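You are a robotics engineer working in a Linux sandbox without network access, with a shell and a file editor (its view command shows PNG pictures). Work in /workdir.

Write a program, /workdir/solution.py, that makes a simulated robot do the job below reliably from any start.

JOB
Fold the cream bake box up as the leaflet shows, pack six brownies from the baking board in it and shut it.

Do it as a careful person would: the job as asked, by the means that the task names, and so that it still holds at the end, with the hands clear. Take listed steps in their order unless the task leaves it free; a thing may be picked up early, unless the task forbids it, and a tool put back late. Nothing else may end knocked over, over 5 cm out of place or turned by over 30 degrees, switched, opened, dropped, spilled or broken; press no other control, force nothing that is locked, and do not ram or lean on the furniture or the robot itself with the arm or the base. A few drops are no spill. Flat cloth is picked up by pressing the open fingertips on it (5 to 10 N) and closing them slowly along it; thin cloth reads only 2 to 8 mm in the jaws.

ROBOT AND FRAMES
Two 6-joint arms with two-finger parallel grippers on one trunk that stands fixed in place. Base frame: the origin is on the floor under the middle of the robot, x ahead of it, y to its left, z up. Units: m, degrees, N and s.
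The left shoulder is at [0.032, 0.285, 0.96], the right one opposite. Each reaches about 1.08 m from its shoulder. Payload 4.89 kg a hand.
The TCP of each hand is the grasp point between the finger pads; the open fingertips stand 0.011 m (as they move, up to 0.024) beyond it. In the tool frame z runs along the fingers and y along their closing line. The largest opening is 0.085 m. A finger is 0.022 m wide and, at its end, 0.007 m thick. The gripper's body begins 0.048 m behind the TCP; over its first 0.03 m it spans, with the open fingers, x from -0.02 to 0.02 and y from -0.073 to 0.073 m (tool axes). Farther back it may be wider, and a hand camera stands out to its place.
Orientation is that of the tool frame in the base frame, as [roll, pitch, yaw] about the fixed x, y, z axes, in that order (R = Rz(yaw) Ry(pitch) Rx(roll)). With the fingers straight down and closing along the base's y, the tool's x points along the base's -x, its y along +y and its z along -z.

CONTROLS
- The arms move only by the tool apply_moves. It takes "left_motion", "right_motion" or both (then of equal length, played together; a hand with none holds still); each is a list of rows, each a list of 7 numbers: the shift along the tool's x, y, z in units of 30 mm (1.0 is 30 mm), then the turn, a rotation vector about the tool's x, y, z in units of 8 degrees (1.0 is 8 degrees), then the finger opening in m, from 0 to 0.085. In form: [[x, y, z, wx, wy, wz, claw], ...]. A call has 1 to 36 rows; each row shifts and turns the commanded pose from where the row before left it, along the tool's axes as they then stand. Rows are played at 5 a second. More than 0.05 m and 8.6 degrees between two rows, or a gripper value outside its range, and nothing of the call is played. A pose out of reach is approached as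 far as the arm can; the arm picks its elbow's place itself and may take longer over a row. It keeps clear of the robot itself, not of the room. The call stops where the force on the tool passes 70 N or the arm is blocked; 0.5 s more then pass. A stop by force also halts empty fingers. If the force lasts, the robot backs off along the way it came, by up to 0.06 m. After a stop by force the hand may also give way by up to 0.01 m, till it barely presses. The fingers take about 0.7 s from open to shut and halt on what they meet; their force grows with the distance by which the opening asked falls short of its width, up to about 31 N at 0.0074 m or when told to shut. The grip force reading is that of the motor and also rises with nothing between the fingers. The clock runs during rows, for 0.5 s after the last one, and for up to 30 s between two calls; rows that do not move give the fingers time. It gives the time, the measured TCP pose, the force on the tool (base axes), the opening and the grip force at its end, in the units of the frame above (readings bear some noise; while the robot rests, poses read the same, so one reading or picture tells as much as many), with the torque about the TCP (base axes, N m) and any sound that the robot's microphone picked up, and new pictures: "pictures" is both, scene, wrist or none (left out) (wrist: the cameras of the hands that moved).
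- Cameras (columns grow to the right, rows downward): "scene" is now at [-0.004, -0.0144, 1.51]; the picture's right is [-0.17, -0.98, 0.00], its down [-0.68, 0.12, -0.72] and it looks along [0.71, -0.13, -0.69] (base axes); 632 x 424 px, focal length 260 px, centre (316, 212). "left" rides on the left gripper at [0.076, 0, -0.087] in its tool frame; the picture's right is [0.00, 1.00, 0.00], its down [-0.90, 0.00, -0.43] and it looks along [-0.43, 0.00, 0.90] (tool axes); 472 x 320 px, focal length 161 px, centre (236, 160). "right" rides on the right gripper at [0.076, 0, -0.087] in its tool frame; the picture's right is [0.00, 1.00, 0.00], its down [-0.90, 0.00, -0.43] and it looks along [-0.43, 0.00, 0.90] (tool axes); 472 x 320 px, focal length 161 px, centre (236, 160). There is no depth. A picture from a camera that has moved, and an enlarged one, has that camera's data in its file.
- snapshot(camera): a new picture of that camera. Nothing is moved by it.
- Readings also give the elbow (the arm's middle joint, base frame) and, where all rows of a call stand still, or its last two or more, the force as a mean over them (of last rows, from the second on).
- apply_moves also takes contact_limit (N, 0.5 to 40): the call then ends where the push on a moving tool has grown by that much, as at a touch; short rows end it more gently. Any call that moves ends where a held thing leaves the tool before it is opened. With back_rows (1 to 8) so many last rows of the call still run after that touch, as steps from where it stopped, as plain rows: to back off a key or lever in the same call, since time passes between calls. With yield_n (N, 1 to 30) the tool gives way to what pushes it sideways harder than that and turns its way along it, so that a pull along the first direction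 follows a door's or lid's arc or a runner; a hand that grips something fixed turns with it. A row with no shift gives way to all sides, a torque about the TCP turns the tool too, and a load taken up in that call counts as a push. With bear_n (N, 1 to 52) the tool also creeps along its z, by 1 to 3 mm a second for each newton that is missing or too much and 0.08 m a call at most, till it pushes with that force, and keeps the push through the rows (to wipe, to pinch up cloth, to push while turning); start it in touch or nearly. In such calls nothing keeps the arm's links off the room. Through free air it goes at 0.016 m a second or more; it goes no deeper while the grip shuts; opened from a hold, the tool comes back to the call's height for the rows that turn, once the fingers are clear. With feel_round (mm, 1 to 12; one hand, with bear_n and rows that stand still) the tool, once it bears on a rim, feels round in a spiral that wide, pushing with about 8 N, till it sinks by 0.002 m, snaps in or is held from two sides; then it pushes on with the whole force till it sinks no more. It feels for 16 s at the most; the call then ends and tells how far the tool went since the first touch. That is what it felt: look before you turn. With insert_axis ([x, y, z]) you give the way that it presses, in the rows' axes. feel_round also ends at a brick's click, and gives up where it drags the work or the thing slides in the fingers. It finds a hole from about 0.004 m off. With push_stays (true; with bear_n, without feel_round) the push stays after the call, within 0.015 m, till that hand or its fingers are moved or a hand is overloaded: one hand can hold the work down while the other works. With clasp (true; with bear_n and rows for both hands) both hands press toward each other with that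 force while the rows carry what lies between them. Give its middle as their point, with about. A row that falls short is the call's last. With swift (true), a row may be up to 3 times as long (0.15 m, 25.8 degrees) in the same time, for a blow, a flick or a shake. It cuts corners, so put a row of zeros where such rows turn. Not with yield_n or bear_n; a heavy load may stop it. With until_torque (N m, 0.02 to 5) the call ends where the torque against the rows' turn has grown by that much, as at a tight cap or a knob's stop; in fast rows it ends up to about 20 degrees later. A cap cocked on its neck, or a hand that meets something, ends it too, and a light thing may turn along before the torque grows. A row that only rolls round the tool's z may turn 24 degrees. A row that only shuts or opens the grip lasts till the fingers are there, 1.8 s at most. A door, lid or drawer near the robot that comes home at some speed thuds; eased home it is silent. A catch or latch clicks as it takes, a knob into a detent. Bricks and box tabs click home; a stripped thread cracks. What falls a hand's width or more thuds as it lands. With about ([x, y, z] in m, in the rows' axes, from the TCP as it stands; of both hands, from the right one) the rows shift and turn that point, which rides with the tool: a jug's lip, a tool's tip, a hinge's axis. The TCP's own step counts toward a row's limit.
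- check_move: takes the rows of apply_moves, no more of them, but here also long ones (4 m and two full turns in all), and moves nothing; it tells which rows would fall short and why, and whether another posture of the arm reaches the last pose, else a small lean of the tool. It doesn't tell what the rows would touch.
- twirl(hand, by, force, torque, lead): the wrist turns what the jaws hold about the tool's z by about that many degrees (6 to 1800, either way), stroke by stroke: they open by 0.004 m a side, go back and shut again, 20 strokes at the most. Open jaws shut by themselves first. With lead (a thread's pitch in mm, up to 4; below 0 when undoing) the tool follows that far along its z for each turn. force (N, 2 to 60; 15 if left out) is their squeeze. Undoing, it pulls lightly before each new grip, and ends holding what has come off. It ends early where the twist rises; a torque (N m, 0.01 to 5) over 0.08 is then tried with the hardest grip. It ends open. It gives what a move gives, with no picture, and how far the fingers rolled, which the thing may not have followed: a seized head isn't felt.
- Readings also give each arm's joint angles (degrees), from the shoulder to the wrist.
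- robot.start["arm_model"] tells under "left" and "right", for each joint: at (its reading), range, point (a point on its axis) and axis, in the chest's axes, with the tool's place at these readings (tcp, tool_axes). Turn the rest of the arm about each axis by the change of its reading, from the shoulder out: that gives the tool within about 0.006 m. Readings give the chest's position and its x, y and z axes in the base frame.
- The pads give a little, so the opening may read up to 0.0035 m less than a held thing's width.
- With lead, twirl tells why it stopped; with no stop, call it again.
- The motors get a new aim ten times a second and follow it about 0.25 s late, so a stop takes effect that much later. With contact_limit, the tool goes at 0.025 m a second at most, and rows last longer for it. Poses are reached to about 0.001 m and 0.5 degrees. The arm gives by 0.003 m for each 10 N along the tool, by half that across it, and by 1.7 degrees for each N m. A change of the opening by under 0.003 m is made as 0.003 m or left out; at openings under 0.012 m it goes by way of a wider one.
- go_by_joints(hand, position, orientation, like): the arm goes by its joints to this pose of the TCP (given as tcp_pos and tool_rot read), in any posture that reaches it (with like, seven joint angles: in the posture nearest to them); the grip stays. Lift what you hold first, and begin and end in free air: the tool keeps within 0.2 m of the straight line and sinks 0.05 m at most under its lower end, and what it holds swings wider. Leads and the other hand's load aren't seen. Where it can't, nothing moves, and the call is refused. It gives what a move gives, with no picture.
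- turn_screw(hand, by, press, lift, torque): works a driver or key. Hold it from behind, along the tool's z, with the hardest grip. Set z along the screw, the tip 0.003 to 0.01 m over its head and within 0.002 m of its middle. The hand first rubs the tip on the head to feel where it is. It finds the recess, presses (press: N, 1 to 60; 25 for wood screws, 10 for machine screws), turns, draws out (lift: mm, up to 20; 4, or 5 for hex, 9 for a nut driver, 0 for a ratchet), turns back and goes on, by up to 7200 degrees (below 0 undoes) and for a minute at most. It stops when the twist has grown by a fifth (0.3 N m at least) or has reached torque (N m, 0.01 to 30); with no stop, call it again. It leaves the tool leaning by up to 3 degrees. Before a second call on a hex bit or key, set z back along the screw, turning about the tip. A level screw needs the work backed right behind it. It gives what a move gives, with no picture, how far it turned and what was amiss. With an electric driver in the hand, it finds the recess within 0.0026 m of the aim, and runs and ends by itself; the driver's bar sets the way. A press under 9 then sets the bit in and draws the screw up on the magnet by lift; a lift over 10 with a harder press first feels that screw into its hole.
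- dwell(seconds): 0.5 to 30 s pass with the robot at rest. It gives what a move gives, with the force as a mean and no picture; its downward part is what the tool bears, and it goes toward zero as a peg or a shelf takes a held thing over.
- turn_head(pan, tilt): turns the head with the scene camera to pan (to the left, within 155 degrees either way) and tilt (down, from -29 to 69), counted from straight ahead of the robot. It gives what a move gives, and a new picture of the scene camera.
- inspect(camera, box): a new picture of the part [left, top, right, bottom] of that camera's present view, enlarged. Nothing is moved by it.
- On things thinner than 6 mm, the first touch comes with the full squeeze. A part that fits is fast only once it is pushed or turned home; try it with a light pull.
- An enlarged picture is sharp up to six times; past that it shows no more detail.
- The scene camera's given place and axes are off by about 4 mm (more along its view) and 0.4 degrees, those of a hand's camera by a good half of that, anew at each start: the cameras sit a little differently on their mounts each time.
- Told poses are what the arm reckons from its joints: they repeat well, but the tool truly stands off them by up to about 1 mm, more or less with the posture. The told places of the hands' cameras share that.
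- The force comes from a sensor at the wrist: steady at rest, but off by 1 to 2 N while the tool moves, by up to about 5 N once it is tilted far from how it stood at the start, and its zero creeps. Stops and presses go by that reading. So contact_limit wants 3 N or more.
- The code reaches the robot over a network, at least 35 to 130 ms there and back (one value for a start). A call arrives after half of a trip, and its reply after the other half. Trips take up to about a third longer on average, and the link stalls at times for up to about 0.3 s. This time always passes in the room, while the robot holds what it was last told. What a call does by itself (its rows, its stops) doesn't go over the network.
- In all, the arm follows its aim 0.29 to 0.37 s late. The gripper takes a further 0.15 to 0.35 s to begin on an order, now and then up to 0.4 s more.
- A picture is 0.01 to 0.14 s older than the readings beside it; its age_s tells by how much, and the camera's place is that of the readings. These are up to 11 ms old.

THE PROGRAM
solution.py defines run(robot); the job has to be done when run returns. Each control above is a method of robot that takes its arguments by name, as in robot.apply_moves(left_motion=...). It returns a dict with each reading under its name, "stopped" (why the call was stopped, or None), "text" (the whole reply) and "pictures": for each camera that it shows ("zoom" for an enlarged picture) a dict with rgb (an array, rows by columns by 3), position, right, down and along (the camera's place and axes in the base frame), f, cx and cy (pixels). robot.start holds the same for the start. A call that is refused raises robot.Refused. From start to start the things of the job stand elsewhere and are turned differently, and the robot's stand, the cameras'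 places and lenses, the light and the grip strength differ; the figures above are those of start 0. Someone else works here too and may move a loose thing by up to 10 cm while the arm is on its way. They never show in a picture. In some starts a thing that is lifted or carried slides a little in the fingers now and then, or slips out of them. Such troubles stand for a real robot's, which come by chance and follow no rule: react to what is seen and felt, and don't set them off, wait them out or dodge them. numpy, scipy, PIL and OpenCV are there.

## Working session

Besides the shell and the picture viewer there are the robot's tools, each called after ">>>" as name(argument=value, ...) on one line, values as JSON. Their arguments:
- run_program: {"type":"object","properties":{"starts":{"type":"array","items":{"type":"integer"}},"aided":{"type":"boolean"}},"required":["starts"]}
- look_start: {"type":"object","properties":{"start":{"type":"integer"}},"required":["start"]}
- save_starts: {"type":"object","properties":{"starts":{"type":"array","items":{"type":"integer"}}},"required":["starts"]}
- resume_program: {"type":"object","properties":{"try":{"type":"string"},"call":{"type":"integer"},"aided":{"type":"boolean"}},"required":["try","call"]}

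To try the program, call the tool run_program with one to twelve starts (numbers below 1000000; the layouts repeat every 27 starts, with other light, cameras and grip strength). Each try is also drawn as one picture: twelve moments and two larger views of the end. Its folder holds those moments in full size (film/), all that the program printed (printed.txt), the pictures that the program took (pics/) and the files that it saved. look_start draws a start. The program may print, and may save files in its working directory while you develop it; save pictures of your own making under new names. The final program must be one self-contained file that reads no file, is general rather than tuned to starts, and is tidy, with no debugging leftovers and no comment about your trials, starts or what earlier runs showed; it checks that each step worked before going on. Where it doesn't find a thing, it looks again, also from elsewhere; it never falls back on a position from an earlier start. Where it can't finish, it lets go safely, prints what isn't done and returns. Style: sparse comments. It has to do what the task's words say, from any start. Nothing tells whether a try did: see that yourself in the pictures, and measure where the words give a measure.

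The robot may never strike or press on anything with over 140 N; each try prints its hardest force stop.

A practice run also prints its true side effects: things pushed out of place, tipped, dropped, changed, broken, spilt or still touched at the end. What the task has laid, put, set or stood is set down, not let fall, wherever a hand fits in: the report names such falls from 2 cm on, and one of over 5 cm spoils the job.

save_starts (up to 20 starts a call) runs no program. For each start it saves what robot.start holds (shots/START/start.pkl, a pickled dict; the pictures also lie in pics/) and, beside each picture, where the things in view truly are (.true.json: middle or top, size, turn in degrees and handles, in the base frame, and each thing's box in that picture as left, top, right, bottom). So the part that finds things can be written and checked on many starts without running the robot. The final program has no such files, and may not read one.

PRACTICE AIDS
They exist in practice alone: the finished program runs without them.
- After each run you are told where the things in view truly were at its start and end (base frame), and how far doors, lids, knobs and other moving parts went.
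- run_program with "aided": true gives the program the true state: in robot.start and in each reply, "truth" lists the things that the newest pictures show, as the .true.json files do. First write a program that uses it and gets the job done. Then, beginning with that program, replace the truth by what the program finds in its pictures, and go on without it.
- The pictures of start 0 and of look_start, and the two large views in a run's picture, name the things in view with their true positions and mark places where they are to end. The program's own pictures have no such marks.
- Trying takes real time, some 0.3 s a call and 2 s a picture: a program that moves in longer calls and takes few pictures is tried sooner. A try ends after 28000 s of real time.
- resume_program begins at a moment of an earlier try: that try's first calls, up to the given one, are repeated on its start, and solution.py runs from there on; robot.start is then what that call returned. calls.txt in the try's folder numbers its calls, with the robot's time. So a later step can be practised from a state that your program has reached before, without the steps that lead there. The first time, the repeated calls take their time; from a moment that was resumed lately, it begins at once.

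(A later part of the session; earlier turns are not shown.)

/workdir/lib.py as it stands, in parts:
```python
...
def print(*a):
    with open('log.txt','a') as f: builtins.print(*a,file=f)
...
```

```bash
cd /workdir; cat src/d_strokes.py; cat dbg.py; ls; ls runs | tail -5
```

```text
# ---------------------------------------------------------------- strokes
# A stroke is a list of poses for one hand, laid out in the box's frame. Its first pose is in free air.
# Card springs back to about half of its fold, so every crease is bent far past its final angle.

def leaning(toward, tilt):
    return axes(-(toward * sin(tilt) + UP * cos(tilt)), np.cross(UP, toward))


def slanted(out, rise):
    """The tool that points in from the side `out`, `rise` degrees above level, and its upper face's normal."""
    normal = UP * cos(rise) - out * sin(rise)
    return axes(-(out * cos(rise) + UP * sin(rise)), normal), normal


def press_stroke(box, at, toward, tilt, gap, depth):
    """Hover, nearly touch, press down on the card with both fingertips."""
    hover, near, pressed = (box.tool(at + UP * (z + 11 * sin(tilt)), leaning(toward, tilt), gap) for z in (72, 6, -depth))
    return [hover, near, *slow(9, [pressed])]


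def crease_stroke(box, hinge, out, length, top, rows, rise=42, start=-10):
    """Shut fingers slide under an overhanging panel, lift it and bend it over to `top`."""
    R, normal = slanted(out, rise)

    def at(angle, back=0):
        along, under = out * cos(angle) + UP * sin(angle), out * sin(angle) - UP * cos(angle)
        if angle <= rise:
            tip = length * along + 14 * R[:, 2] - 7 * normal
        else:
            tip = (length - 14) * along - 6 * np.clip(3 * cos(angle - rise), -1, 1) * normal
        return box.tool(vec(*hinge, 1.5) + tip + 1.5 * under - back * R[:, 2], R)

    bend = [at(start), *map(at, span(start, top, 9)), *[at(top)] * rows]
    return [at(start, 40), *slow(14, bend), *slow(25, [*map(at, span(top, top / 3, 14)), at(top / 3, 35)])]


def lift_stroke(box, hinge, out, side, rise, edge, radius, top, rows, rest):
    """Shut fingers come from the side under an overhanging panel and swing it up to `top`."""
    R, _ = slanted(side, rise)
    finger = np.array([R @ (x, y * (7 + t / 6), -t) for x in (-11, 11) for y in (-1, 1) for t in range(0, 40, 2)])
    finger = finger[finger @ side <= 16]

    def at(angle):
        along, under = out * cos(angle) + UP * sin(angle), out * sin(angle) - UP * cos(angle)
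        return box.tool(vec(*hinge, 1.5) + side * (edge - 16) + along * radius + under * (1.5 - (finger @ under).min()), R)

    low, step, away = -np.degrees(7 / radius) - 2, min(12, np.degrees(18 / radius)), box.R @ side * 70
    swing = [at(low), *map(at, span(low, top, step)), *[at(top)] * rows, *map(at, span(top, rest - 10, step))]
    return [at(low) + away, *slow(18, swing), at(rest - 10) + away]


def ear_stroke(box, s, t):
    """The open jaws sweep an ear in, then squeeze it against its side wall, which they leave upright."""
    def at(depth, along, height=20, gap=50, angle=88):
        up, inward = vec(s * cos(angle), 0, sin(angle)), vec(-s * sin(angle), 0, cos(angle))
        return box.tool(vec(s * 86.5, t * 88.1, 1.5) + inward * depth + t * Y * along + up * height, axes(-up, inward), gap)

    sweep = [at(33 * sin(a) - 1.5 * cos(a) - 11 * np.clip((100 - a) / 20, 0, 1) - 25, 33 * cos(a) + 1.5 * sin(a) + 11)
             for a in span(-30, 125, 14)]
    squeeze = [at(2, -24), *[at(2, -24, 20, 10, 93)] * 5, at(4, -24, 65, 13, 93)]
    return [at(-72, 40, 70), *slow(14, [at(-72, 40), *sweep, *squeeze])]


def front_line(angle):
    return vec(0, -cos(angle), sin(angle))


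def twist_stroke(box, front, lean):
    """Loose jaws over the inner wall twist a crease into the wall's top."""
    def at(wall, angle, gap, beyond):
        tip = vec(0, -91.5, 1.5) + 51 * front_line(wall) + (beyond + 11 * abs(sin(lean))) * front_line(angle)
        return box.tool(tip, axes(X * sin(lean) - front_line(angle) * cos(lean), -front_line(angle + 90)), gap)

    take = [(front, front, 60, 20), *[(front, front, 8, 20)] * 3, (44, 44, 8, 20), (44, 44, 8, -2)]
    twist = [(42, 60, 8, -2), (39, 75, 8, -1), (36, 90, 8, 1), (32, 105, 8, 3), (29, 120, 8, 3), *[(26, 133, 8, 3)] * 17]
    leave = [(30, 115, 8, 5), (35, 98, 30, 8), (35, 98, 50, 20), (35, 98, 50, 75)]
    return [at(front, front, 60, 72), *(pose for pace, part in ((14, take), (10, twist), (14, leave))
                                        for pose in slow(pace, [at(*values) for values in part]))]


def roll_stroke(box, lean):
    """One finger backs the front wall while the other rolls the inner wall over the ears and down."""
    def at(front, top, inner, rise, radius, gap=None, back=0):
        along, normal, total = vec(0, cos(rise), -sin(rise)), vec(0, sin(rise), cos(rise)), front + top + inner
        touch = (vec(0, -91.5, 1.5) + 51 * front_line(front) + 7 * front_line(front + top) + 1.5 * front_line(total - 90)
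                 + radius * front_line(total) - normal * 7 * np.clip((rise + 100 - total) / 20, 0, 1))
        gap = gap or max((touch[1] + 93) / sin(rise), normal @ (touch - (0, -93, 53)))
        tip = touch - normal * gap / 2 - along * (back + 11 * abs(sin(lean)))
        return box.tool(tip, axes(along * cos(lean) + X * sin(lean), -normal), gap)

    roll = [(25, 52, 2, 52, 24, 48), (40, 58, 2, 52, 24, 48), (55, 64, 3, 52, 24, 48), (68, 70, 4, 52, 24, 46),
            (80, 76, 5, 54, 24, 44), (90, 84, 8, 56, 26), (90, 92, 13, 62, 29), *[(90, 98, 22, 68, 33)] * 3,
            (90, 98, 37, 78, 38), *[(90, 98, 52, 90, 43)] * 3, (90, 94, 62, 97, 43)]
    squeeze = [*[(90, 92, 66, 98, 43)] * 2, *[(90, 82, 86, 100, 41)] * 3, *[(90, 74, 102, 100, 39)] * 3,
               *[(90, 70, 110, 100, 38)] * 2, *[(90, 70, 110, 100, 38, 21)] * 2, *[(90, 70, 110, 100, 50, 21)] * 6,
               *[(90, 84, 96, 90, 47)] * 4]
    shut = [at(*values).opened(0) for values in squeeze]
    release = [shut[-1].opened(gap) for gap in (12, 12, 18, 30)]
    return [at(*roll[0], 15), *slow(8, [*(at(*values) for values in roll), *shut, *release]), *slow(20, [release[-1] + 75 * UP])]


def seat_stroke(box, toward, tilt):
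    """Shut fingertips press the rolled wall down till its tabs click into the slots."""
    hover, near, pressed = (box.tool((0, -87.5, z + 11 * sin(tilt)), leaning(toward, tilt)) for z in (85, 64, 38))
    return [hover, near, *slow(4, [pressed] * 5), *slow(12, [hover])]


def squeeze_stroke(box, along, lean):
    """The jaws squeeze the rolled wall flat at its foot and draw it down."""
    def at(height, gap):
        return box.tool((along, -87.5, height + 11 * abs(sin(lean))), axes(X * sin(lean) - UP * cos(lean), Y), gap)

    return [at(85, 44), at(15, 44), *slow(3, [*[at(15, 0)] * 2, *[at(5, 0)] * 5, at(12, 0), at(12, 40)]), at(85, 40)]


def wall_grip(box, s, along, lean, gap, height=23):
    return box.tool((s * 86.5, along, 1.5 + height + 11 * abs(sin(lean))), axes(-UP, X) @ turn(Y, lean), gap)


def brownie_grip(spot, lean, gap):
    """The jaws across a brownie that stands at spot, closing along the spot's y."""
    return spot.tool((8 * sin(lean), 0, 9 + 10 * abs(sin(lean))), turn(Y, -lean) @ DOWN, gap)


def lid_point(back, lid, along):
    return vec(0, 91.5 + 51.2 * cos(back) + along * cos(back + lid), 1.5 + 51.2 * sin(back) + along * sin(back + lid))


def wing_stroke(box, s, back, lid, wing):
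    """Upright shut fingers push a wing in by its edge, then their tips draw the lid over by it."""
    def at(back, lid, out, depth=29, tilt=25):
        R = axes(-vec(s * sin(tilt), 0, cos(tilt)), -s * Y)
        inside = vec(0, -sin(back + lid), cos(back + lid))
        return box.tool(lid_point(back, lid, 122) + inside * depth + s * X * (83.6 + out) + 11 * R[:, 0], R)

    def edge(angle, away=0):
        return at(back, lid, 42 * cos(angle) + away, 42 * sin(angle) - 13, 25 * np.clip((angle - 70) / 20, 0, 1))

    press = [*map(edge, span(wing - 8, 80, 8)), at(back, lid, -3)]
    swing = [at(angle, lid + (angle - back) / 8, -3) for angle in span(back, 90, 5)]
    swing += [at(90, angle, -3) for angle in span(lid + (90 - back) / 8, 66, 6)]
    leave = [at(90, 66, away) + away / 2 * UP for away in (3, 6, 12, 40)]
    return [edge(wing, 20), *slow(6, press), *slow(12, swing), *slow(10, leave)]


def poke(box, point, normal, along):
    """Shut fingers that point along `along` and just touch the plane through point."""
    R = axes(along, UP)
    return box.tool(point + normal * (11 * abs(R[:, 0] @ normal) + 7 * abs(R[:, 1] @ normal)), R)


def push_stroke(box, s, lid):
    """Shut fingertips push the lid down from this angle till it is home."""
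    def at(angle, away=0):
        outside = vec(0, cos(angle), sin(angle))
        return poke(box, lid_point(90, angle, 135) + outside * (1.5 + away) + s * 15 * X, outside, -vec(s * 0.55, 0.35, 0.75))

    return [at(lid, 30), *slow(8, map(at, (lid - 4, 70, 73, 76, 79, 83, 87, 91, 94)))]


def steer_stroke(box, s, lean, flap):
    """Shut fingertips bend the lid's flap inward and follow it down to the front wall."""
    def at(lid, angle, away=0):
        outside, along = vec(0, cos(lid + angle), sin(lid + angle)), vec(0, -sin(lid + angle), cos(lid + angle))
        point = lid_point(90, lid, 172.8) + 17 * along + outside * (1.5 + away) + s * 40 * X
        return poke(box, point, outside, -vec(s * 0.67, -lean, 0.67))

    aside = box.R @ vec(s * 80, 0, 25)
    return [at(70, flap, 15) + aside, at(70, flap, 15), *slow(8, [at(70, flap, 3), *(at(lid, 106) for lid in (70, 73, 76, 79))]),
            *slow(12, [at(79, 106, 15), at(79, 106, 15) + aside])]




# ======== development layer
import builtins,time,traceback
np.set_printoptions(legacy='1.25')
np.set_printoptions(suppress=True,precision=1,linewidth=200)
T0=time.time()
def print(*a):
    with open('log.txt','a') as f: builtins.print(*a,file=f)
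NAMES={'front wall':'front','wall top':'top','inner wall':'inner','back wall':'back','lid':'lid','lid flap':'flap'}
for w,s_ in(('left',-1),('right',1)): NAMES.update({f'{w} side':('side',s_),f'{w} lid wing':('wing',s_),f'{w} back ear':('ear',s_,1),f'{w} front ear':('ear',s_,-1)})
def short(h): return h if isinstance(h,str) else h[0][0]+'LR'[h[1]>0]+('' if len(h)<3 else 'fb'[h[2]>0])
def true_state(truth):
    T={t['name'][15:]:t for t in truth or [] if t['name'].startswith('cream')}
    out={NAMES[k]:t['now'] for k,t in T.items() if 'now' in t}
    M={'left side':(-86.5,0),'right side':(86.5,0),'back wall':(0,91.5),'front wall':(0,-91.5)}
    if abs(out.get('back',9))<1:
        M['lid']=(0,142.7)
        if abs(out.get('lid',9))<1: M.update({'lid flap':(0,315.3),'left lid wing':(-82.1,229.5),'right lid wing':(82.1,229.5)})
    a=[M[k] for k in M if k in T]; b=[T[k]['pivot'][:2] for k in M if k in T]
    if '' in T: a.append((0,0)); b.append(T['']['centre'][:2])
    if len(a)>1:
        a=np.array(a)@[1,1j]; b=np.array(b)@[1000,1000j]
        w=np.sum((b-b.mean())*np.conj(a-a.mean())); w/=abs(w); o=b.mean()-w*a.mean()
        out.update(x=o.real,y=o.imag,yaw=np.degrees(np.angle(w)))
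    return out
class Spy:
    def __init__(s,robot): s._r=robot; s.start=dict(robot.start); s.Refused=robot.Refused; s.n=RESUME['n'] if RESUME else 0; s.truth=None; s.t=0; s.last=None
    def __getattr__(s,name):
        def call(**k):
            s.n+=1; r=getattr(s._r,name)(**k)
            if name=='apply_moves' and s.truth and not any(f.name in('view','from_above') for f in traceback.extract_stack()): s.truth=None
            if r.get('truth') is not None and r.get('pictures'): s.truth=list({t['name'] if t['name']!='brownie' else str(np.round(t['centre'],2)):t for t in (s.truth or [])+r['truth']}.values())
            if r.get('pictures'): s.last=list(r['pictures'].values())[0]
            s.t=r.get('time_s',s.t)
            if name=='check_move':
                if 'every row' not in r['text']: print(f'   #{s.n} check',' '.join(r['text'].split())[:170])
            elif name=='apply_moves':
                extra=[l for l in r['text'].split('\n') if not l.startswith(('time_s','left_','right_','chest','head','left joints','right joints','stops so far'))]
                extra=[l for l in extra if not l.startswith('hardest press')]
                if any('arm' in l for l in extra): extra.append(str({h[0]:r[h+'_joint angles'] for h in HANDS}))
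                if extra: print(f'   #{s.n} !',' | '.join(extra).replace('; the commanded pose is now the measured one','').replace('the held thing left the tool','left')[:330])
                F={h[0]:np.round(r[h+'_wrist_force']).astype(int).tolist() for h in HANDS if h+'_motion' in k and np.linalg.norm(r[h+'_wrist_force'])>6 and h not in JOB.hands.pressing}
                if F and VERBOSE: print(f'   #{s.n} force',F)
                if TRACE and min(r[h+'_tcp_pos'][2] for h in HANDS if h+'_motion' in k and h not in JOB.hands.pressing or h+'_motion' in k and len(k)==1)<TRACE_Z and len(list(k.values())[0])>2 and TRACE_IF(): s.peek(r,k)
            return r
        return call
    def peek(s,r,k):
        T={}; ims=[]
        for cam in TRACE_CAMS:
            s.n+=1
            if cam=='scene':
                px=JOB.eyes.wide.project(JOB.frame.world((0,TRACE_AT,50))); q=s._r.inspect(camera='scene',box=[int(v) for v in(*np.maximum(px-(66,50),0),*np.minimum(px+(66,50),(632,424)))])
            else: q=s._r.snapshot(camera=next(h for h in HANDS if h+'_motion' in k and (h not in JOB.hands.pressing or len(k)==1)) if cam=='hand' else cam)
            T.update(true_state(q.get('truth'))); im=list(q['pictures'].values())[0]['rgb']
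            cv2.imwrite(f'peek_{s.n:03d}.jpg',cv2.putText(cv2.resize(im[:,:,::-1],(400,300)),str(s.n),(5,20),0,.6,(0,255,255),2))
        print(f'    peek#{s.n}',' '.join(f"{short(h)}={v:.0f}" for h,v in T.items() if h in (*TRACE,'x','y')),{h[0]:(JOB.frame.local(vec(*r[h+'_tcp_pos'])*1000).round().astype(int).tolist(),np.round(r[h+'_wrist_force']@JOB.frame.R).astype(int).tolist(),round(r[h+'_finger_gap']*1000)) for h in HANDS if h+'_motion' in k})
TRACE_IN=None
_rep=Job.repeat
TRIES=None
def repeat(j,what,done,step,tries=5): return _rep(j,what,done,step,TRIES or tries)
Job.repeat=repeat
def TRACE_IF(): return not TRACE_IN or any(f.name in TRACE_IN for f in traceback.extract_stack()) and not any(f.name in('reach','park','pin','unpin','carry') for f in traceback.extract_stack())
_go=Hands.go
def go(h,paths,guard=None):
    global ROWS
    ROWS=TRACE_ROWS if TRACE and TRACE_IF() else 36
    try: return _go(h,paths,guard)
    finally: ROWS=36
Hands.go=go; TRACE_ROWS=8
TRACE=None; TRACE_Z=1.0; TRACE_CAMS=['scene']; TRACE_AT=50
def compare(state,support):
    t=true_state(JOB.robot.truth); o=''
    if 'x' in t:
        e=frame_of({**t,'z':TABLE}).local(frame_of(state).origin); o=f"e=({e[0]:.1f},{e[1]:.1f},{wrap(state['yaw']-t['yaw']):.1f})"
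    o+=f' sup={support:.2f}'
    for h in CARD.hinges:
        if h in JOB.loose or abs(t.get(h,state[h])-state[h])>4: o+=f" {short(h)}={state[h]:.0f}"+(f"/{t[h]:.0f}" if h in t else '')
    return o
_find=Job.find_box
def find_box(j,pictures,reach):
    guess=dict(j.box); former=dict(j.former); t0=time.process_time()
    state,support=_find(j,pictures,reach)
    who=traceback.extract_stack()[-2].name
    text=compare(state,support)
    if who=='box_in_place': text=' '.join(text.split()[:2])+f' d={apart(state,guess):.1f}'
    print(f'  #{j.robot.n} t={j.robot.t:.0f} {"here" if who=="box_in_place" else who}{reach or ""}',text)
    DUMP.append(dict(n=j.robot.n,guess=guess,guesses=[guess]+[{**guess,**former}]*bool(former),loose=list(j.loose),unknown=dict(j.unknown),state=dict(state),truth=true_state(j.robot.truth),
        mounts={k:v.copy() for k,v in j.eyes.mounts.items()},pics=[(p.n,p.camera,p.solids) for p in pictures],reach=reach))
    return state,support
Job.find_box=find_box
_pic=Eyes.picture
def picture(e,data,camera):
    p=_pic(e,data,camera); p.n=e.robot.n; p.camera=camera; p.solids=[x.astype(np.float32) for h in HANDS for x in e.hands.solids(h)]; return p
Eyes.picture=picture
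_blank=Job.find_blank
def find_blank(j,mounts,pictures=()):
    ok=_blank(j,mounts,pictures); print(f'  #{j.robot.n} blank',ok,compare(j.box,0)[:22],*(m for m,_ in mounts)); return ok
Job.find_blank=find_blank
DUMP=[]
_fb=fit_brownie
def fit_brownie(guess,picture,reach): return _told(_fb(guess,picture,reach),guess)
_sb=settle_brownie
def settle_brownie(guess,picture,slack): return _told(_sb(guess,picture,slack),guess)
def _told(o,guess):
    who=traceback.extract_stack()[-3].name
    if who in('hover_over','pack_one','straighten'):
        t=[b for b in JOB.robot.truth or [] if b['name']=='brownie']; t=min(t,key=lambda b:np.hypot(b['centre'][0]*1000-guess['x'],b['centre'][1]*1000-guess['y'])) if t else None
        print(f'  #{JOB.robot.n} {who}',o and f"d=({o['x']-guess['x']:.1f},{o['y']-guess['y']:.1f},{wrap(o['yaw']-guess['yaw'],180):.0f}) sup={o['support']:.2f}",t and berr(o or guess,t))
        if not o or SAVE: cv2.imwrite(f'fb_{JOB.robot.n:03d}.png',JOB.robot.last['rgb'][:,:,::-1])
    return o
SAVE=False; LETGO=True
def berr(o,t): return f"err=({o['x']-t['centre'][0]*1000:.1f},{o['y']-t['centre'][1]*1000:.1f},z{o['z']+11.3-t['centre'][2]*1000:.0f},{wrap(o['yaw']-t['yaw'],180):.0f})"
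_fp=Job.count_brownies
def find_packed(j):
    _fp(j); L=lambda p:'(%.0f,%.0f)'%tuple(j.frame.local(p)[:2])
    t=[vec(*b['centre'])*1000 for b in j.robot.truth or [] if b['name']=='brownie']
    print(f'  #{j.robot.n} t={j.robot.t:.0f} out={len(j.brownies)} in',' '.join('(%.0f,%.0f)%.0f'%(x,y,wrap(a+90,180)) for x,y,a in j.packed),'true',' '.join(L(p)+(f'z{p[2]:.0f}' if p[2]>757 else '') for p in t if np.abs(j.frame.local(p)[:2]).max()<100))
Job.count_brownies=find_packed
_draw=Hands.go
def go2(h,paths,guard=None):
    r=_draw(h,paths,guard)
    if traceback.extract_stack()[-2].name=='press_lid' and max(map(len,paths.values()))>25:
        hand=next(iter(paths)); print(f'  #{h.robot.n} home short={h.pose(hand).p[2]-h.aim[hand].p[2]:.1f} F={h.force(hand)}')
    return r
Hands.go=go2
def snapshot_state(j,k):
    r=lambda d:{a:round(float(b),2) for a,b in d.items()}
    return dict(k=k,n=j.robot.n,box=r(j.box),loose=list(j.loose),table=[*j.table.origin.tolist(),float(j.table.yaw)],board=r(j.board),brownies=[r(b) for b in j.brownies],
        mounts={a:b.tolist() for a,b in j.eyes.mounts.items()},clicks=j.hands.clicks,rest={h:q.tolist() for h,q in j.hands.rest_joints.items()},model=j.robot.start['arm_model'],
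        gaps={h:j.hands.aim[h].gap for h in HANDS},
        pressing={h:(q.p.tolist(),q.R.tolist(),q.gap,q.pace,j.pinned_at) for h,q in j.hands.pressing.items()},extra={a:getattr(j,a) for a in('packed','stand') if hasattr(j,a)})
def run(robot):
    global JOB
    import pickle
    robot=Spy(robot)
    if RESUME:
        robot.start['arm_model']=RESUME['model']
        if 'left_tcp_pos' not in robot.start: robot.start.update(robot.dwell(seconds=.5))
    j=JOB=Job(robot); first=0
    if RESUME:
        R=RESUME; j.box=R['box']; j.loose=set(R['loose']); j.table=Frame(*R['table']); j.board=R['board']; j.brownies=R['brownies']; j.hands.clicks=R['clicks']; first=R['k']
        j.hands.rest_joints={h:np.array(q) for h,q in R['rest'].items()}
        for a,b in R['mounts'].items(): j.eyes.mounts[a][:]=b
        for h in HANDS: j.hands.aim[h].gap=R['gaps'][h]
        for h,(p,RR,g,pace,at) in R.get('pressing',{}).items(): j.hands.pressing[h]=j.hands.aim[h]=Pose(p,np.array(RR),g,pace); j.pinned_at=at if isinstance(at,tuple) else tuple(j.frame.local(at).round())
        j.packed=[tuple(p) if not isinstance(p,dict) else (*j.frame.local(frame_of(p).origin)[:2],p['yaw']-j.box['yaw']) for p in R.get('extra',{}).get('packed',[])]
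        j.eyes.snap('scene'); j.stand=R.get('extra',{}).get('stand',{2:(15,-90),3:(15,-90),4:(15,-90),5:(150,0),6:(245,90),7:(245,90),8:(125,90)}.get(first))
    steps='survey fold_sides fold_ears fold_front seat_front fold_lid_flaps raise_lid pack shut'.split()
    for k,name in list(enumerate(steps))[first:LAST]:
        if k:
            with open('states.txt','a') as f: builtins.print(repr(snapshot_state(j,k)),file=f)
        print(f'== {k} {name} #{robot.n} t={robot.t:.0f} real={time.time()-T0:.0f}')
        try: getattr(j,name)()
        except Exception as e:
            print('STOP',name,repr(e))
            if not isinstance(e,Trouble): print(traceback.format_exc()[-900:])
            elif LETGO: j.let_go()
            break
        if len(j.brownies)+len(j.packed)!=6 and k<7: print('  brownies?',len(j.brownies))
        if k==0: print('  table',j.table.origin,round(j.table.yaw,1),j.frame.origin,len(j.brownies))
    else:
        if LAST and LAST<9:
            with open('states.txt','a') as f: builtins.print(repr(snapshot_state(j,LAST)),file=f)
    pickle.dump(DUMP,open('dump.pkl','wb'))
    print(f'== end #{robot.n} t={robot.t:.0f} real={time.time()-T0:.0f}')
__pycache__
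build.sh
data.py
dbg.py
dev.sh
dry.py
ds
dsl.py
e1.py
e10.py
e11.py
e12.py
e13.py
e14.py
e15.py
e16.py
e17.py
e18.py
e2.py
e3.py
e4.py
e5.py
e6.py
e7.py
e8.py
e9.py
ed.py
ev.py
ev2.py
ev3.py
ex.sh
geo.py
job.py
kin.py
last.sh
layouts.pkl
layouts.py
lg.sh
lib.py
lib0.py
mk.sh
mkds.py
mont.py
ortho.py
ov.py
pics
pn.py
runs
shots
show_truth.py
solution.py
src
src_040
src_043
src_044
st.py
start0
summ.py
t1.py
t2.py
t3.py
t4.py
tab.py
v1.py
v2.py
v3.py
v4.py
045_start42
045_start44
045_start47
045_start49
045_start52
```

```bash
cd /workdir; cat lg.sh; for s in 26 39; do echo "=== $s"; W=200 bash lg.sh runs/045_start$s | sed -n '/== 3 /,/== 4 /p' | grep -v check | head -40; done
```

```text
#!/bin/bash
# lg.sh run_dir : log without the settled hinges
sed -E 's/ e[LR][fb]=(8[5-9]|9[0-4])(\/(8[5-9]|9[0-4]))?//g; s/ s[LR]=(8[6-9]|9[0-4])(\/(8[6-9]|9[0-4]))?//g; s/stopped in row/row/; s/; the commanded pose is now the measured one//' runs/$1/log.txt | cut -c1-${W:-230}
=== 26
=== 39sed: can't read runs/runs/045_start26/log.txt: No such file or directory
sed: can't read runs/runs/045_start39/log.txt: No such file or directory
```

```bash
cd /workdir; for d in runs/044_start* runs/045_start*; do echo -n "$d: "; sed -n '/== 3 /,/== 4 /p' $d/log.txt | grep ' look' | grep -o 'front=[0-9/]*' | tr '\n' ' '; python3 - <<EOF
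import ast
for l in open('$d/states.txt'):
    s=eval(l)
    if s['k']==3: print(' box',round(s['box']['x']),round(s['box']['y']),round(s['box']['yaw']),'pin',list(s['pressing']))
EOF
done
```

```text
runs/044_start10: front=37/38 front=35/37 front=88/90  box 682 104 -88 pin ['left']
runs/044_start13: front=37/38 front=34/38 front=89/90  box 632 180 -90 pin ['left']
runs/044_start15: runs/044_start16: front=36/37 front=37/37 front=88/90  box 635 179 -90 pin ['left']
runs/044_start18: front=36/37 front=36/37 front=88/90  box 636 120 -90 pin ['left']
runs/044_start19: front=37/37 front=34/37 front=88/90  box 634 59 -91 pin ['left']
runs/044_start20: front=37/37 front=33/36 front=89/90  box 635 142 -90 pin ['left']
runs/044_start21: front=37/37 front=34/37 front=89/90  box 631 83 -91 pin ['left']
runs/044_start23: front=37/37 front=35/38 front=89/90  box 637 39 -90 pin ['left']
runs/044_start24: front=35/36 front=35/36 front=89/90  box 685 42 -90 pin ['left']
runs/044_start25: runs/044_start26: front=37/38 front=34/38 front=91/90  box 635 222 -89 pin ['left']
runs/045_start26: front=27/28 front=28/28 front=28/28 front=28/28 front=28/28 front=28/28 front=28/28  box 636 223 -89 pin ['left']
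runs/045_start28: front=38/38 front=37/38 front=88/90  box 686 180 -91 pin ['left']
runs/045_start32: front=37/38 front=34/38 front=90/90  box 636 84 -91 pin ['left']
runs/045_start35: front=38/39 front=34/38 front=88/90  box 635 144 -91 pin ['left']
runs/045_start38: front=38/39 front=34/38 front=90/90  box 638 222 -90 pin ['left']
runs/045_start39: front=27/27 front=27 front=27 front=27 front=27 front=27 front=27  box 633 182 -91 pin ['left']
runs/045_start41: front=37/38 front=35/38 front=87/90  box 629 296 -135 pin ['left']
runs/045_start42: front=37/38 front=36/37 front=88/90  box 633 42 -91 pin ['left']
runs/045_start44: front=35/36 front=31/35 front=89/90  box 686 161 -90 pin ['left']
runs/045_start47: front=37/37 front=32/37 front=89/90  box 634 163 -90 pin ['left']
runs/045_start49: front=36/37 front=36/37 front=89/90  box 685 100 -90 pin ['left']
runs/045_start52: front=38/38 front=34/38 front=91/90  box 633 64 -90 pin ['left']
```

```bash
cd /workdir; for s in 045_start26 045_start39 044_start26; do echo "=== $s"; W=220 bash lg.sh $s | sed -n '/== 2 /,/== 4 /p' | head -24; done; grep -n . runs/045_start26/calls.txt | sed -n '85,110p' | cut -c1-200
```

```text
=== 045_start26
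== 2 fold_ears #92 t=161 real=260
   #93 ! row 2 (left hand): left
  #100 t=176 here e=(0.7,-0.2,0.3) sup=0.88 d=1.3
  #103 t=181 here e=(0.6,-0.1,0.5) sup=0.88 d=0.9
  #108 t=194 look e=(0.7,0.3,0.4) sup=0.91 eLf=-25 eRf=-27/-27 eRb=-28/-27
  #114 t=208 look e=(0.3,-0.3,0.5) sup=0.90 eRf=-27/-27 eRb=-28/-27
   #115 ! row 2 (right hand): left
  #122 t=221 here e=(0.5,0.1,0.4) sup=0.91 d=0.2
  #125 t=227 here e=(0.2,0.1,0.5) sup=0.88 d=0.4
  #130 t=245 look e=(0.9,0.0,0.5) sup=0.91 eRf=-27
  #136 t=263 look e=(0.9,0.3,0.6) sup=0.91
== 3 fold_front #136 t=263 real=408
  #142 t=278 look e=(0.3,0.7,0.4) sup=0.94 front=27/28
   #143 check right hand would fall short: row 4, 5, 6, 7, 8 (row 4: the arm would meet the robot's body; short by 0.029 m and 0.0 degrees; another posture of the arm reaches the last 
   #144 check right hand would fall short: row 5, 6, 7, 8, 9 (row 5: the arm would meet the robot's body; short by 0.029 m and 0.0 degrees; another posture of the arm reaches the last 
   #145 check right hand would fall short: row 4, 5, 6, 7, 8 (row 4: the arm would meet the robot's body; short by 0.029 m and 0.0 degrees; another posture of the arm reaches the last 
   #146 check right hand would fall short: row 5, 6, 7, 8, 9 (row 5: the arm would meet the robot's body; short by 0.029 m and 0.0 degrees; another posture of the arm reaches the last 
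   #147 ! row 2 (left hand): left
   #150 check right hand would fall short: row 6, 7, 8, 9, 10 (row 6: the arm would meet the robot's body; short by 0.03 m and 0.0 degrees; another posture of the arm reaches the last 
   #151 check right hand would fall short: row 6, 7, 8, 9, 10 (row 6: the arm would meet the robot's body; short by 0.03 m and 0.0 degrees; another posture of the arm reaches the last 
   #152 check right hand would fall short: row 6, 7, 8, 9, 10 (row 6: the arm would meet the robot's body; short by 0.03 m and 0.0 degrees; another posture of the arm reaches the last 
   #153 check right hand would fall short: row 6, 7, 8, 9, 10 (row 6: the arm would meet the robot's body; short by 0.03 m and 0.0 degrees; another posture of the arm reaches the last 
   #154 check right hand would fall short: row 6, 7, 8, 9, 10 (row 6: the arm would meet the robot's body; short by 0.03 m and 0.0 degrees; another posture of the arm reaches the last 
   #155 check right hand would fall short: row 6, 7, 8, 9, 10 (row 6: the arm would meet the robot's body; short by 0.03 m and 0.0 degrees; another posture of the arm reaches the last 
=== 045_start39
== 2 fold_ears #97 t=169 real=267
   #98 ! row 2 (left hand): left
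  #105 t=184 here e=(-0.3,-0.7,-0.1) sup=0.86 d=0.8
  #108 t=188 here e=(-0.4,-0.5,-0.2) sup=0.86 d=0.5
  #113 t=203 look e=(-0.1,-0.6,-0.2) sup=0.87 eLf=-22 eRf=-30/-28 eRb=-30/-28
  #119 t=216 look e=(-0.3,-0.3,-0.1) sup=0.89 eRf=-28/-28 eRb=-30/-28
   #120 ! row 2 (right hand): left
  #127 t=229 here e=(0.3,-0.3,-0.1) sup=0.89 d=0.6
  #130 t=234 here e=(0.2,-0.4,-0.3) sup=0.88 d=0.6
  #135 t=251 look e=(0.3,-0.5,-0.1) sup=0.87 eRf=-27
  #141 t=269 look e=(0.5,-0.2,-0.2) sup=0.90
== 3 fold_front #141 t=269 real=411
  #147 t=285 look e=(0.8,0.1,0.0) sup=0.91 front=27/27 sR=85/88
   #148 check right hand would fall short: row 4, 5, 6, 7, 8, 9 (row 4: the arm would meet the robot's body; short by 0.034 m and 0.0 degrees; another posture of the arm reaches the la
   #149 check right hand would fall short: row 5, 6, 7, 8, 9, 10 (row 5: the arm would meet the robot's body; short by 0.034 m and 0.0 degrees; another posture of the arm reaches the l
   #150 check right hand would fall short: row 4, 5, 6, 7, 8, 9 (row 4: the arm would meet the robot's body; short by 0.034 m and 0.0 degrees; another posture of the arm reaches the la
   #151 check right hand would fall short: row 5, 6, 7, 8, 9, 10 (row 5: the arm would meet the robot's body; short by 0.034 m and 0.0 degrees; another posture of the arm reaches the l
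   #152 check right hand would fall short: row 4, 5, 6, 7, 8, 36 (row 4: the arm would meet the robot's body; short by 0.013 m and 0.0 degrees; no clear posture reaches the last pose f
   #153 check right hand would fall short: row 5, 6, 7, 8, 9, 36 (row 5: the arm would meet the robot's body; short by 0.013 m and 0.0 degrees; no clear posture reaches the last pose f
   #154 check right hand would fall short: row 4, 5, 6, 7, 8 (row 4: the arm would meet the robot's body; short by 0.013 m and 0.0 degrees; another posture of the arm reaches the last 
   #155 check right hand would fall short: row 5, 6, 7, 8, 9 (row 5: the arm would meet the robot's body; short by 0.013 m and 0.0 degrees; another posture of the arm reaches the last 
   #156 ! row 2 (left hand): left
   #159 check right hand would fall short: row 6, 7, 8, 9, 10 (row 6: the arm would meet the robot's body; short by 0.034 m and 0.0 degrees; another posture of the arm reaches the last
   #160 check right hand would fall short: row 6, 7, 8, 9, 10 (row 6: the arm would meet the robot's body; short by 0.034 m and 0.0 degrees; another posture of the arm reaches the last
=== 044_start26
== 2 fold_ears #89 t=167 real=281
   #90 ! row 2 (left hand): left
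  #96 t=181 here e=(0.6,-0.4,0.4) sup=0.92 d=1.2
  #99 t=186 here e=(0.6,0.0,0.2) sup=0.86 d=0.7
  #104 t=201 look e=(0.9,-0.3,0.4) sup=0.91 eLf=-25 eRf=-27/-28 eRb=-29/-28
  #110 t=214 look e=(0.5,-0.3,0.4) sup=0.88 eRf=-28/-28 eRb=-29/-28
   #111 ! row 2 (right hand): left
  #117 t=226 here e=(0.7,-0.1,0.2) sup=0.89 d=0.2
  #120 t=232 here e=(0.5,0.2,0.2) sup=0.88 d=0.3
  #125 t=250 look e=(0.6,-0.1,0.4) sup=0.91 eRf=-28
  #131 t=267 look e=(0.9,0.2,0.5) sup=0.93
== 3 fold_front #131 t=267 real=436
  #137 t=283 look e=(0.2,0.7,0.5) sup=0.93 front=37/38
  #144 t=307 look e=(1.2,0.9,0.6) sup=0.90 front=34/38 top=57
   #151 ! row 2 (left hand): left
  #158 t=352 look e=(0.5,0.2,0.4) sup=0.89 front=91/90 top=81/76 inner=81/103
== 4 seat_front #158 t=352 real=566
85:85 137.2 s apply_moves
86:86 137.3 s inspect
87:87 137.6 s check_move
88:88 142.9 s apply_moves
89:89 150.8 s apply_moves
90:90 156.3 s apply_moves
91:91 161.2 s apply_moves
92:92 161.3 s inspect
93:93 164.3 s apply_moves
94:94 165.3 s apply_moves
95:95 169.6 s apply_moves
96:96 169.8 s check_move
97:97 169.9 s check_move
98:98 170.0 s check_move
99:99 175.9 s apply_moves
100:100 176.0 s inspect
101:101 179.4 s apply_moves
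102:102 180.7 s apply_moves
103:103 180.8 s inspect
104:104 181.1 s check_move
105:105 184.5 s apply_moves
106:106 191.0 s apply_moves
107:107 193.7 s apply_moves
108:108 193.8 s inspect
109:109 194.4 s check_move
110:110 194.6 s check_move
```

```bash
cd /workdir; sed -n '136,143p' runs/045_start26/calls.txt; echo; sed -n '131,138p' runs/044_start26/calls.txt; echo; sed -n '141,148p' runs/045_start39/calls.txt; diff src_044/d_strokes.py src/d_strokes.py; diff src_044/e_job.py src/e_job.py; diff src_044/c_robot.py src/c_robot.py; cat dsl.py
```

```text
136 263.3 s inspect
137 263.8 s check_move
138 263.9 s check_move
139 269.2 s apply_moves
140 273.9 s apply_moves
141 278.4 s apply_moves
142 278.6 s inspect
143 279.1 s check_move

131 266.7 s inspect
132 267.3 s check_move
133 267.4 s check_move
134 272.7 s apply_moves
135 278.3 s apply_moves
136 282.9 s apply_moves
137 283.1 s inspect
138 283.6 s check_move

141 269.2 s inspect
142 269.7 s check_move
143 269.8 s check_move
144 275.7 s apply_moves
145 280.4 s apply_moves
146 284.8 s apply_moves
147 284.9 s inspect
148 285.4 s check_move
52a53
> FLAP_ROOM = -69
70a72,75
> def overbend(attempt):
>     return min(168 + 5 * attempt, 178)
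> 
> 
82c87
<         self.table = self.board = self.pinned_at = None
---
>         self.table = self.board = self.stand = self.pinned_at = None
83a89
>         self.lid_home = False
103,105c109,110
<         hands = hands or [hand for hand in HANDS if hand not in self.hands.pressing]
<         aim = self.hands.aim
<         self.hands.go({hand: [self.raised(aim[hand]), REST[hand].opened(aim[hand].gap)] for hand in hands})
---
>         ups = {hand: self.raised(self.hands.aim[hand]) for hand in hands or HANDS if hand not in self.hands.pressing}
>         self.hands.go({hand: [up, *self.hands.way_home(hand, up, up.gap)] for hand, up in ups.items()})
115,117c120,122
<         aim, entry = self.hands.aim[hand], stroke[0]
<         for detour in ([], [REST[hand].opened(entry.gap)]):
<             route = [self.raised(aim), self.raised(aim).opened(entry.gap), *detour, self.raised(entry), entry]
---
>         up, entry = self.raised(self.hands.aim[hand]), stroke[0]
>         for detour in ([], self.hands.way_home(hand, up, entry.gap)):
>             route = [up, up.opened(entry.gap), *detour, self.raised(entry), entry]
131,138c136,139
<         """Like reach, and anew if the box has been moved meanwhile."""
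<         for _ in range(4):
<             hand, stroke = self.reach(ways())
<             if self.box_in_place():
<                 return hand, stroke
<             self.park()
<             self.look()
<         raise Trouble('the box does not stay in place')
---
>         """Like reach, and make sure that the box has not been moved meanwhile."""
>         way = self.reach(ways)
>         self.check_box()
>         return way
140a142
>         """Open any hold, draw the hands back along their fingers and bring them to rest."""
147,148c149,155
<                 hands.go({hand: slow(12, [loosened, loosened + aim.R[:, 2] * -45])})
<         self.park()
---
>                 with contextlib.suppress(Trouble):
>                     hands.go({hand: slow(12, [loosened, loosened + aim.R[:, 2] * -45])})
>         for hand in HANDS:
>             try:
>                 self.park(hand)
>             except Trouble:
>                 hands.swing_home(hand)
157c164
<         """The ways for one hand to hold the card down at this place, each with a way for the other to make the fold."""
---
>         """The ways for one hand to hold the card down at this place that let the other make the fold."""
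160c167,169
<                 yield from ((pin, (hand, stroke)) for pin in pin_ways(box, self.table, OTHER[hand], at) if self.could(*pin))
---
>                 for holder, pin in pin_ways(box, self.table, OTHER[hand], at):
>                     if self.could(holder, pin) and self.hands.allowed((holder, self.from_air(pin)), (hand, self.from_air(stroke))):
>                         yield holder, pin
162,166c171,172
<     def pin(self, ways, at):
<         """Hold the card down with one hand so that the other can fold it."""
<         def pins():
<             return (team[0] for team in self.teams(self.frame, ways, at)
<                     if self.hands.allowed(*((hand, self.from_air(stroke)) for hand, stroke in team)))
---
>     def can_fold(self, ways, at):
>         return lambda box: any(self.teams(box, ways, at))
167a174,175
>     def pin(self, ways, at):
>         """Hold the card down with one hand so that the other can fold it; first move the box if it stands badly."""
169c177,179
<         hand, (near, pressed) = self.approach(pins)
---
>         if self.stand and not (self.stands_well() and any(self.teams(self.frame, ways, at))):
>             self.move_box(*self.stand, [self.can_fold(ways, at)])
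>         hand, (near, pressed) = self.approach(self.teams(self.frame, ways, at))
174c184
<         if self.hands.force(hand)[2] - free < 12 or not self.box_in_place():
---
>         if self.hands.force(hand)[2] - free < 12:
175a186
>         self.check_box()
190c201
<     def repeat(self, what, done, step, tries=4):
---
>     def repeat(self, what, done, step, tries=5):
264a276,279
>     def check_box(self):
>         if not self.box_in_place():
>             raise Trouble('the box has been moved')
> 
317c332,333
<                 self.brownies = [state for state in find_brownies(picture, self.table, self.floor_at) if not inside(state)]
---
>                 picture.brown[picture.cover(CARD.polygons(self.box))] = 0
>                 self.brownies = find_brownies(picture, self.table, self.floor_at)[:6 - len(self.packed)]
381c397
<         hand, (near, *slide) = self.approach(ways)
---
>         hand, (near, *slide) = self.approach(ways())
401c417
<         hand, (down, pinch, *slide, release, up) = self.approach(ways)
---
>         hand, (down, pinch, *slide, release, up) = self.approach(ways())
413a430,433
>     def stands_well(self):
>         depth, yaw = self.stand
>         return abs(self.table.local(self.frame.origin)[0] - depth) < 15 and abs(wrap(self.box['yaw'] - self.table.yaw - yaw)) < 8
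> 
414a435
>         """Stand the box so far from the table's edge and turned so."""
417c438
<         goal = self.station(depth, yaw, folds)
---
>         self.stand, goal = (depth, yaw), self.station(depth, yaw, folds)
422,424d442
<     def can_fold(self, ways, at):
<         return lambda box: any(self.teams(box, ways, at))
< 
427,439c445,454
<         unknown = {side: (0, 120), **{ear: (-60, 10) for ear in ears}}
<         self.repeat('folding a side', lambda: self.box[side] > 76,
<                     lambda attempt: self.fold(ways(168 + 5 * attempt), at, {side: 85, **dict.fromkeys(ears, -28)}, unknown))
< 
<     def fold_first_side(self):
<         def goal():
<             along = 1.3 * wrap(self.box['yaw'] - self.table.yaw)
<             depth, now, _ = self.table.local(self.frame.origin)
<             depth -= self.table.local(self.frame.world((-120, along, 0)))[0] + 34
<             outline = self.frame.local(CARD.points(self.box))
<             places = [self.table.child(depth, now + extra, self.box['yaw'] - self.table.yaw) for extra in sorted(range(-200, 201, 20), key=abs)]
<             return along, next((place for place in places if self.clearance(place.world(outline)) > 12
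<                                 and any(self.teams(place, lambda box: first_side_ways(box, self.table, along, 168), (30, along / 2, 3)))), self.frame)
---
>         self.fold(ways, at, {side: 85, **dict.fromkeys(ears, -28)}, {side: (0, 120), **dict.fromkeys(ears, (-60, 10))})
> 
>     def fold_first_side(self, attempt):
>         """Pull the blank to the table's edge till a side overhangs it, and fold that side."""
>         yaw, outline = wrap(self.box['yaw'] - self.table.yaw), self.frame.local(CARD.points(self.box))
>         along = 1.3 * yaw
>         at = 30, along / 2, 3
> 
>         def ways(box):
>             return first_side_ways(box, self.table, along, overbend(attempt))
442c457
<             shift = self.table.local(self.frame.origin) - self.table.local(goal()[1].origin)
---
>             shift = self.table.local(self.frame.origin) - self.table.local(goal.origin)
445,447c460,469
<         self.repeat('pulling the blank to the edge', overhangs, lambda _: self.drag(goal()[1]))
<         along = goal()[0]
<         self.fold_side(-1, lambda top: lambda box: first_side_ways(box, self.table, along, top), (30, along / 2, 3))
---
>         self.unpin()
>         depth, now, _ = self.table.local(self.frame.origin)
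>         depth -= self.table.local(self.frame.world((-120, along, 0)))[0] + 34
>         places = [self.table.child(depth, now + extra, yaw) for extra in sorted(range(-200, 201, 20), key=abs)]
>         places = [place for place in places if self.clearance(place.world(outline)) > 12]
>         goal = next(filter(self.can_fold(ways, at), places), None)
>         if not goal:
>             raise Trouble('there is no room for the blank')
>         self.repeat('pulling the blank to the edge', overhangs, lambda _: self.drag(goal))
>         self.fold_side(-1, ways, at)
459c481
<         self.fold_first_side()
---
>         self.repeat('folding a side', lambda: self.box['side', -1] > 76, self.fold_first_side)
463c485,486
<         self.fold_side(1, self.second_side_ways, TRAY_PIN)
---
>         self.repeat('folding a side', lambda: self.box['side', 1] > 76,
>                     lambda attempt: self.fold_side(1, self.second_side_ways(overbend(attempt)), TRAY_PIN))
485,486c508,509
<             return lambda: [(hand, way) for option in options for hand in (RIGHT, LEFT)
<                             for way in either_way(stroke(self.frame, *option), -self.table.R[:, 1])]
---
>             return [(hand, way) for option in options for hand in (RIGHT, LEFT)
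>                     for way in either_way(stroke(self.frame, *option), -self.table.R[:, 1])]
513c536
<         self.move_box(245, 90, [*folds, self.can_fold(self.lid_ways, LIFT_PIN)])
---
>         self.move_box(245, 90, folds)
515c538
<                     lambda attempt: self.fold(flap_ways(165 + 6 * attempt), LID_PIN, {'flap': 92}, {'flap': (0, 120)}))
---
>                     lambda attempt: self.fold(flap_ways(overbend(attempt) - 3), LID_PIN, {'flap': 92}, {'flap': (0, 120)}))
149c149
<                 raise Slipped('a held thing left the fingers')
---
>                 raise Trouble('a held thing left the fingers')
150a151,163
> 
>     def way_home(self, hand, start, gap):
>         """From start to the rest pose; round the longer way where the shorter would wind the wrist to its end."""
>         rest = REST[hand].opened(gap)
>         midway = start.R @ Rotation.from_rotvec(Rotation.from_matrix(start.R.T @ rest.R).as_rotvec() / 2).as_matrix()
>         unwound = self.arms[hand].forward((self.joints(hand) + self.rest_joints[hand]) / 2)[1]
>         return [rest] if np.trace(midway.T @ unwound) > 1 else [Pose((start.p + rest.p) / 2, unwound, gap), rest]
> 
>     def swing_home(self, hand):
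>         """Go to the rest pose joint by joint."""
>         self.reply = self.robot.go_by_joints(hand=hand, position=(REST[hand].p / 1000).tolist(), orientation=[180, 0, 180],
>                                              like=np.insert(self.rest_joints[hand], 2, 0).tolist())
>         self.aim[hand] = self.pose(hand).opened(self.aim[hand].gap)
import sys,os,pickle,json,glob,time
os.system(f'OUT=/tmp/s{os.getpid()}.py sh build.sh'); exec(open(f'/tmp/s{os.getpid()}.py').read()); os.remove(f'/tmp/s{os.getpid()}.py')
np.set_printoptions(suppress=True,precision=2,linewidth=200,legacy='1.25')
def looks(pat='*'): return [d for f in sorted(glob.glob(f'ds/{pat}.pkl')) for d in pickle.load(open(f,'rb'))]
def pic(d,file=None,cam='scene'):
    file=file or d['file']; data=json.load(open(file[:-4]+'.json')); data['rgb']=cv2.imread(file)[:,:,::-1]
    p=Picture(data,d['mounts'][cam],d['solids']); p.rgb=data['rgb']; return p
def short(h): return h if isinstance(h,str) else h[0][0]+'LR'[h[1]>0]+('' if len(h)<3 else 'fb'[h[2]>0])
```

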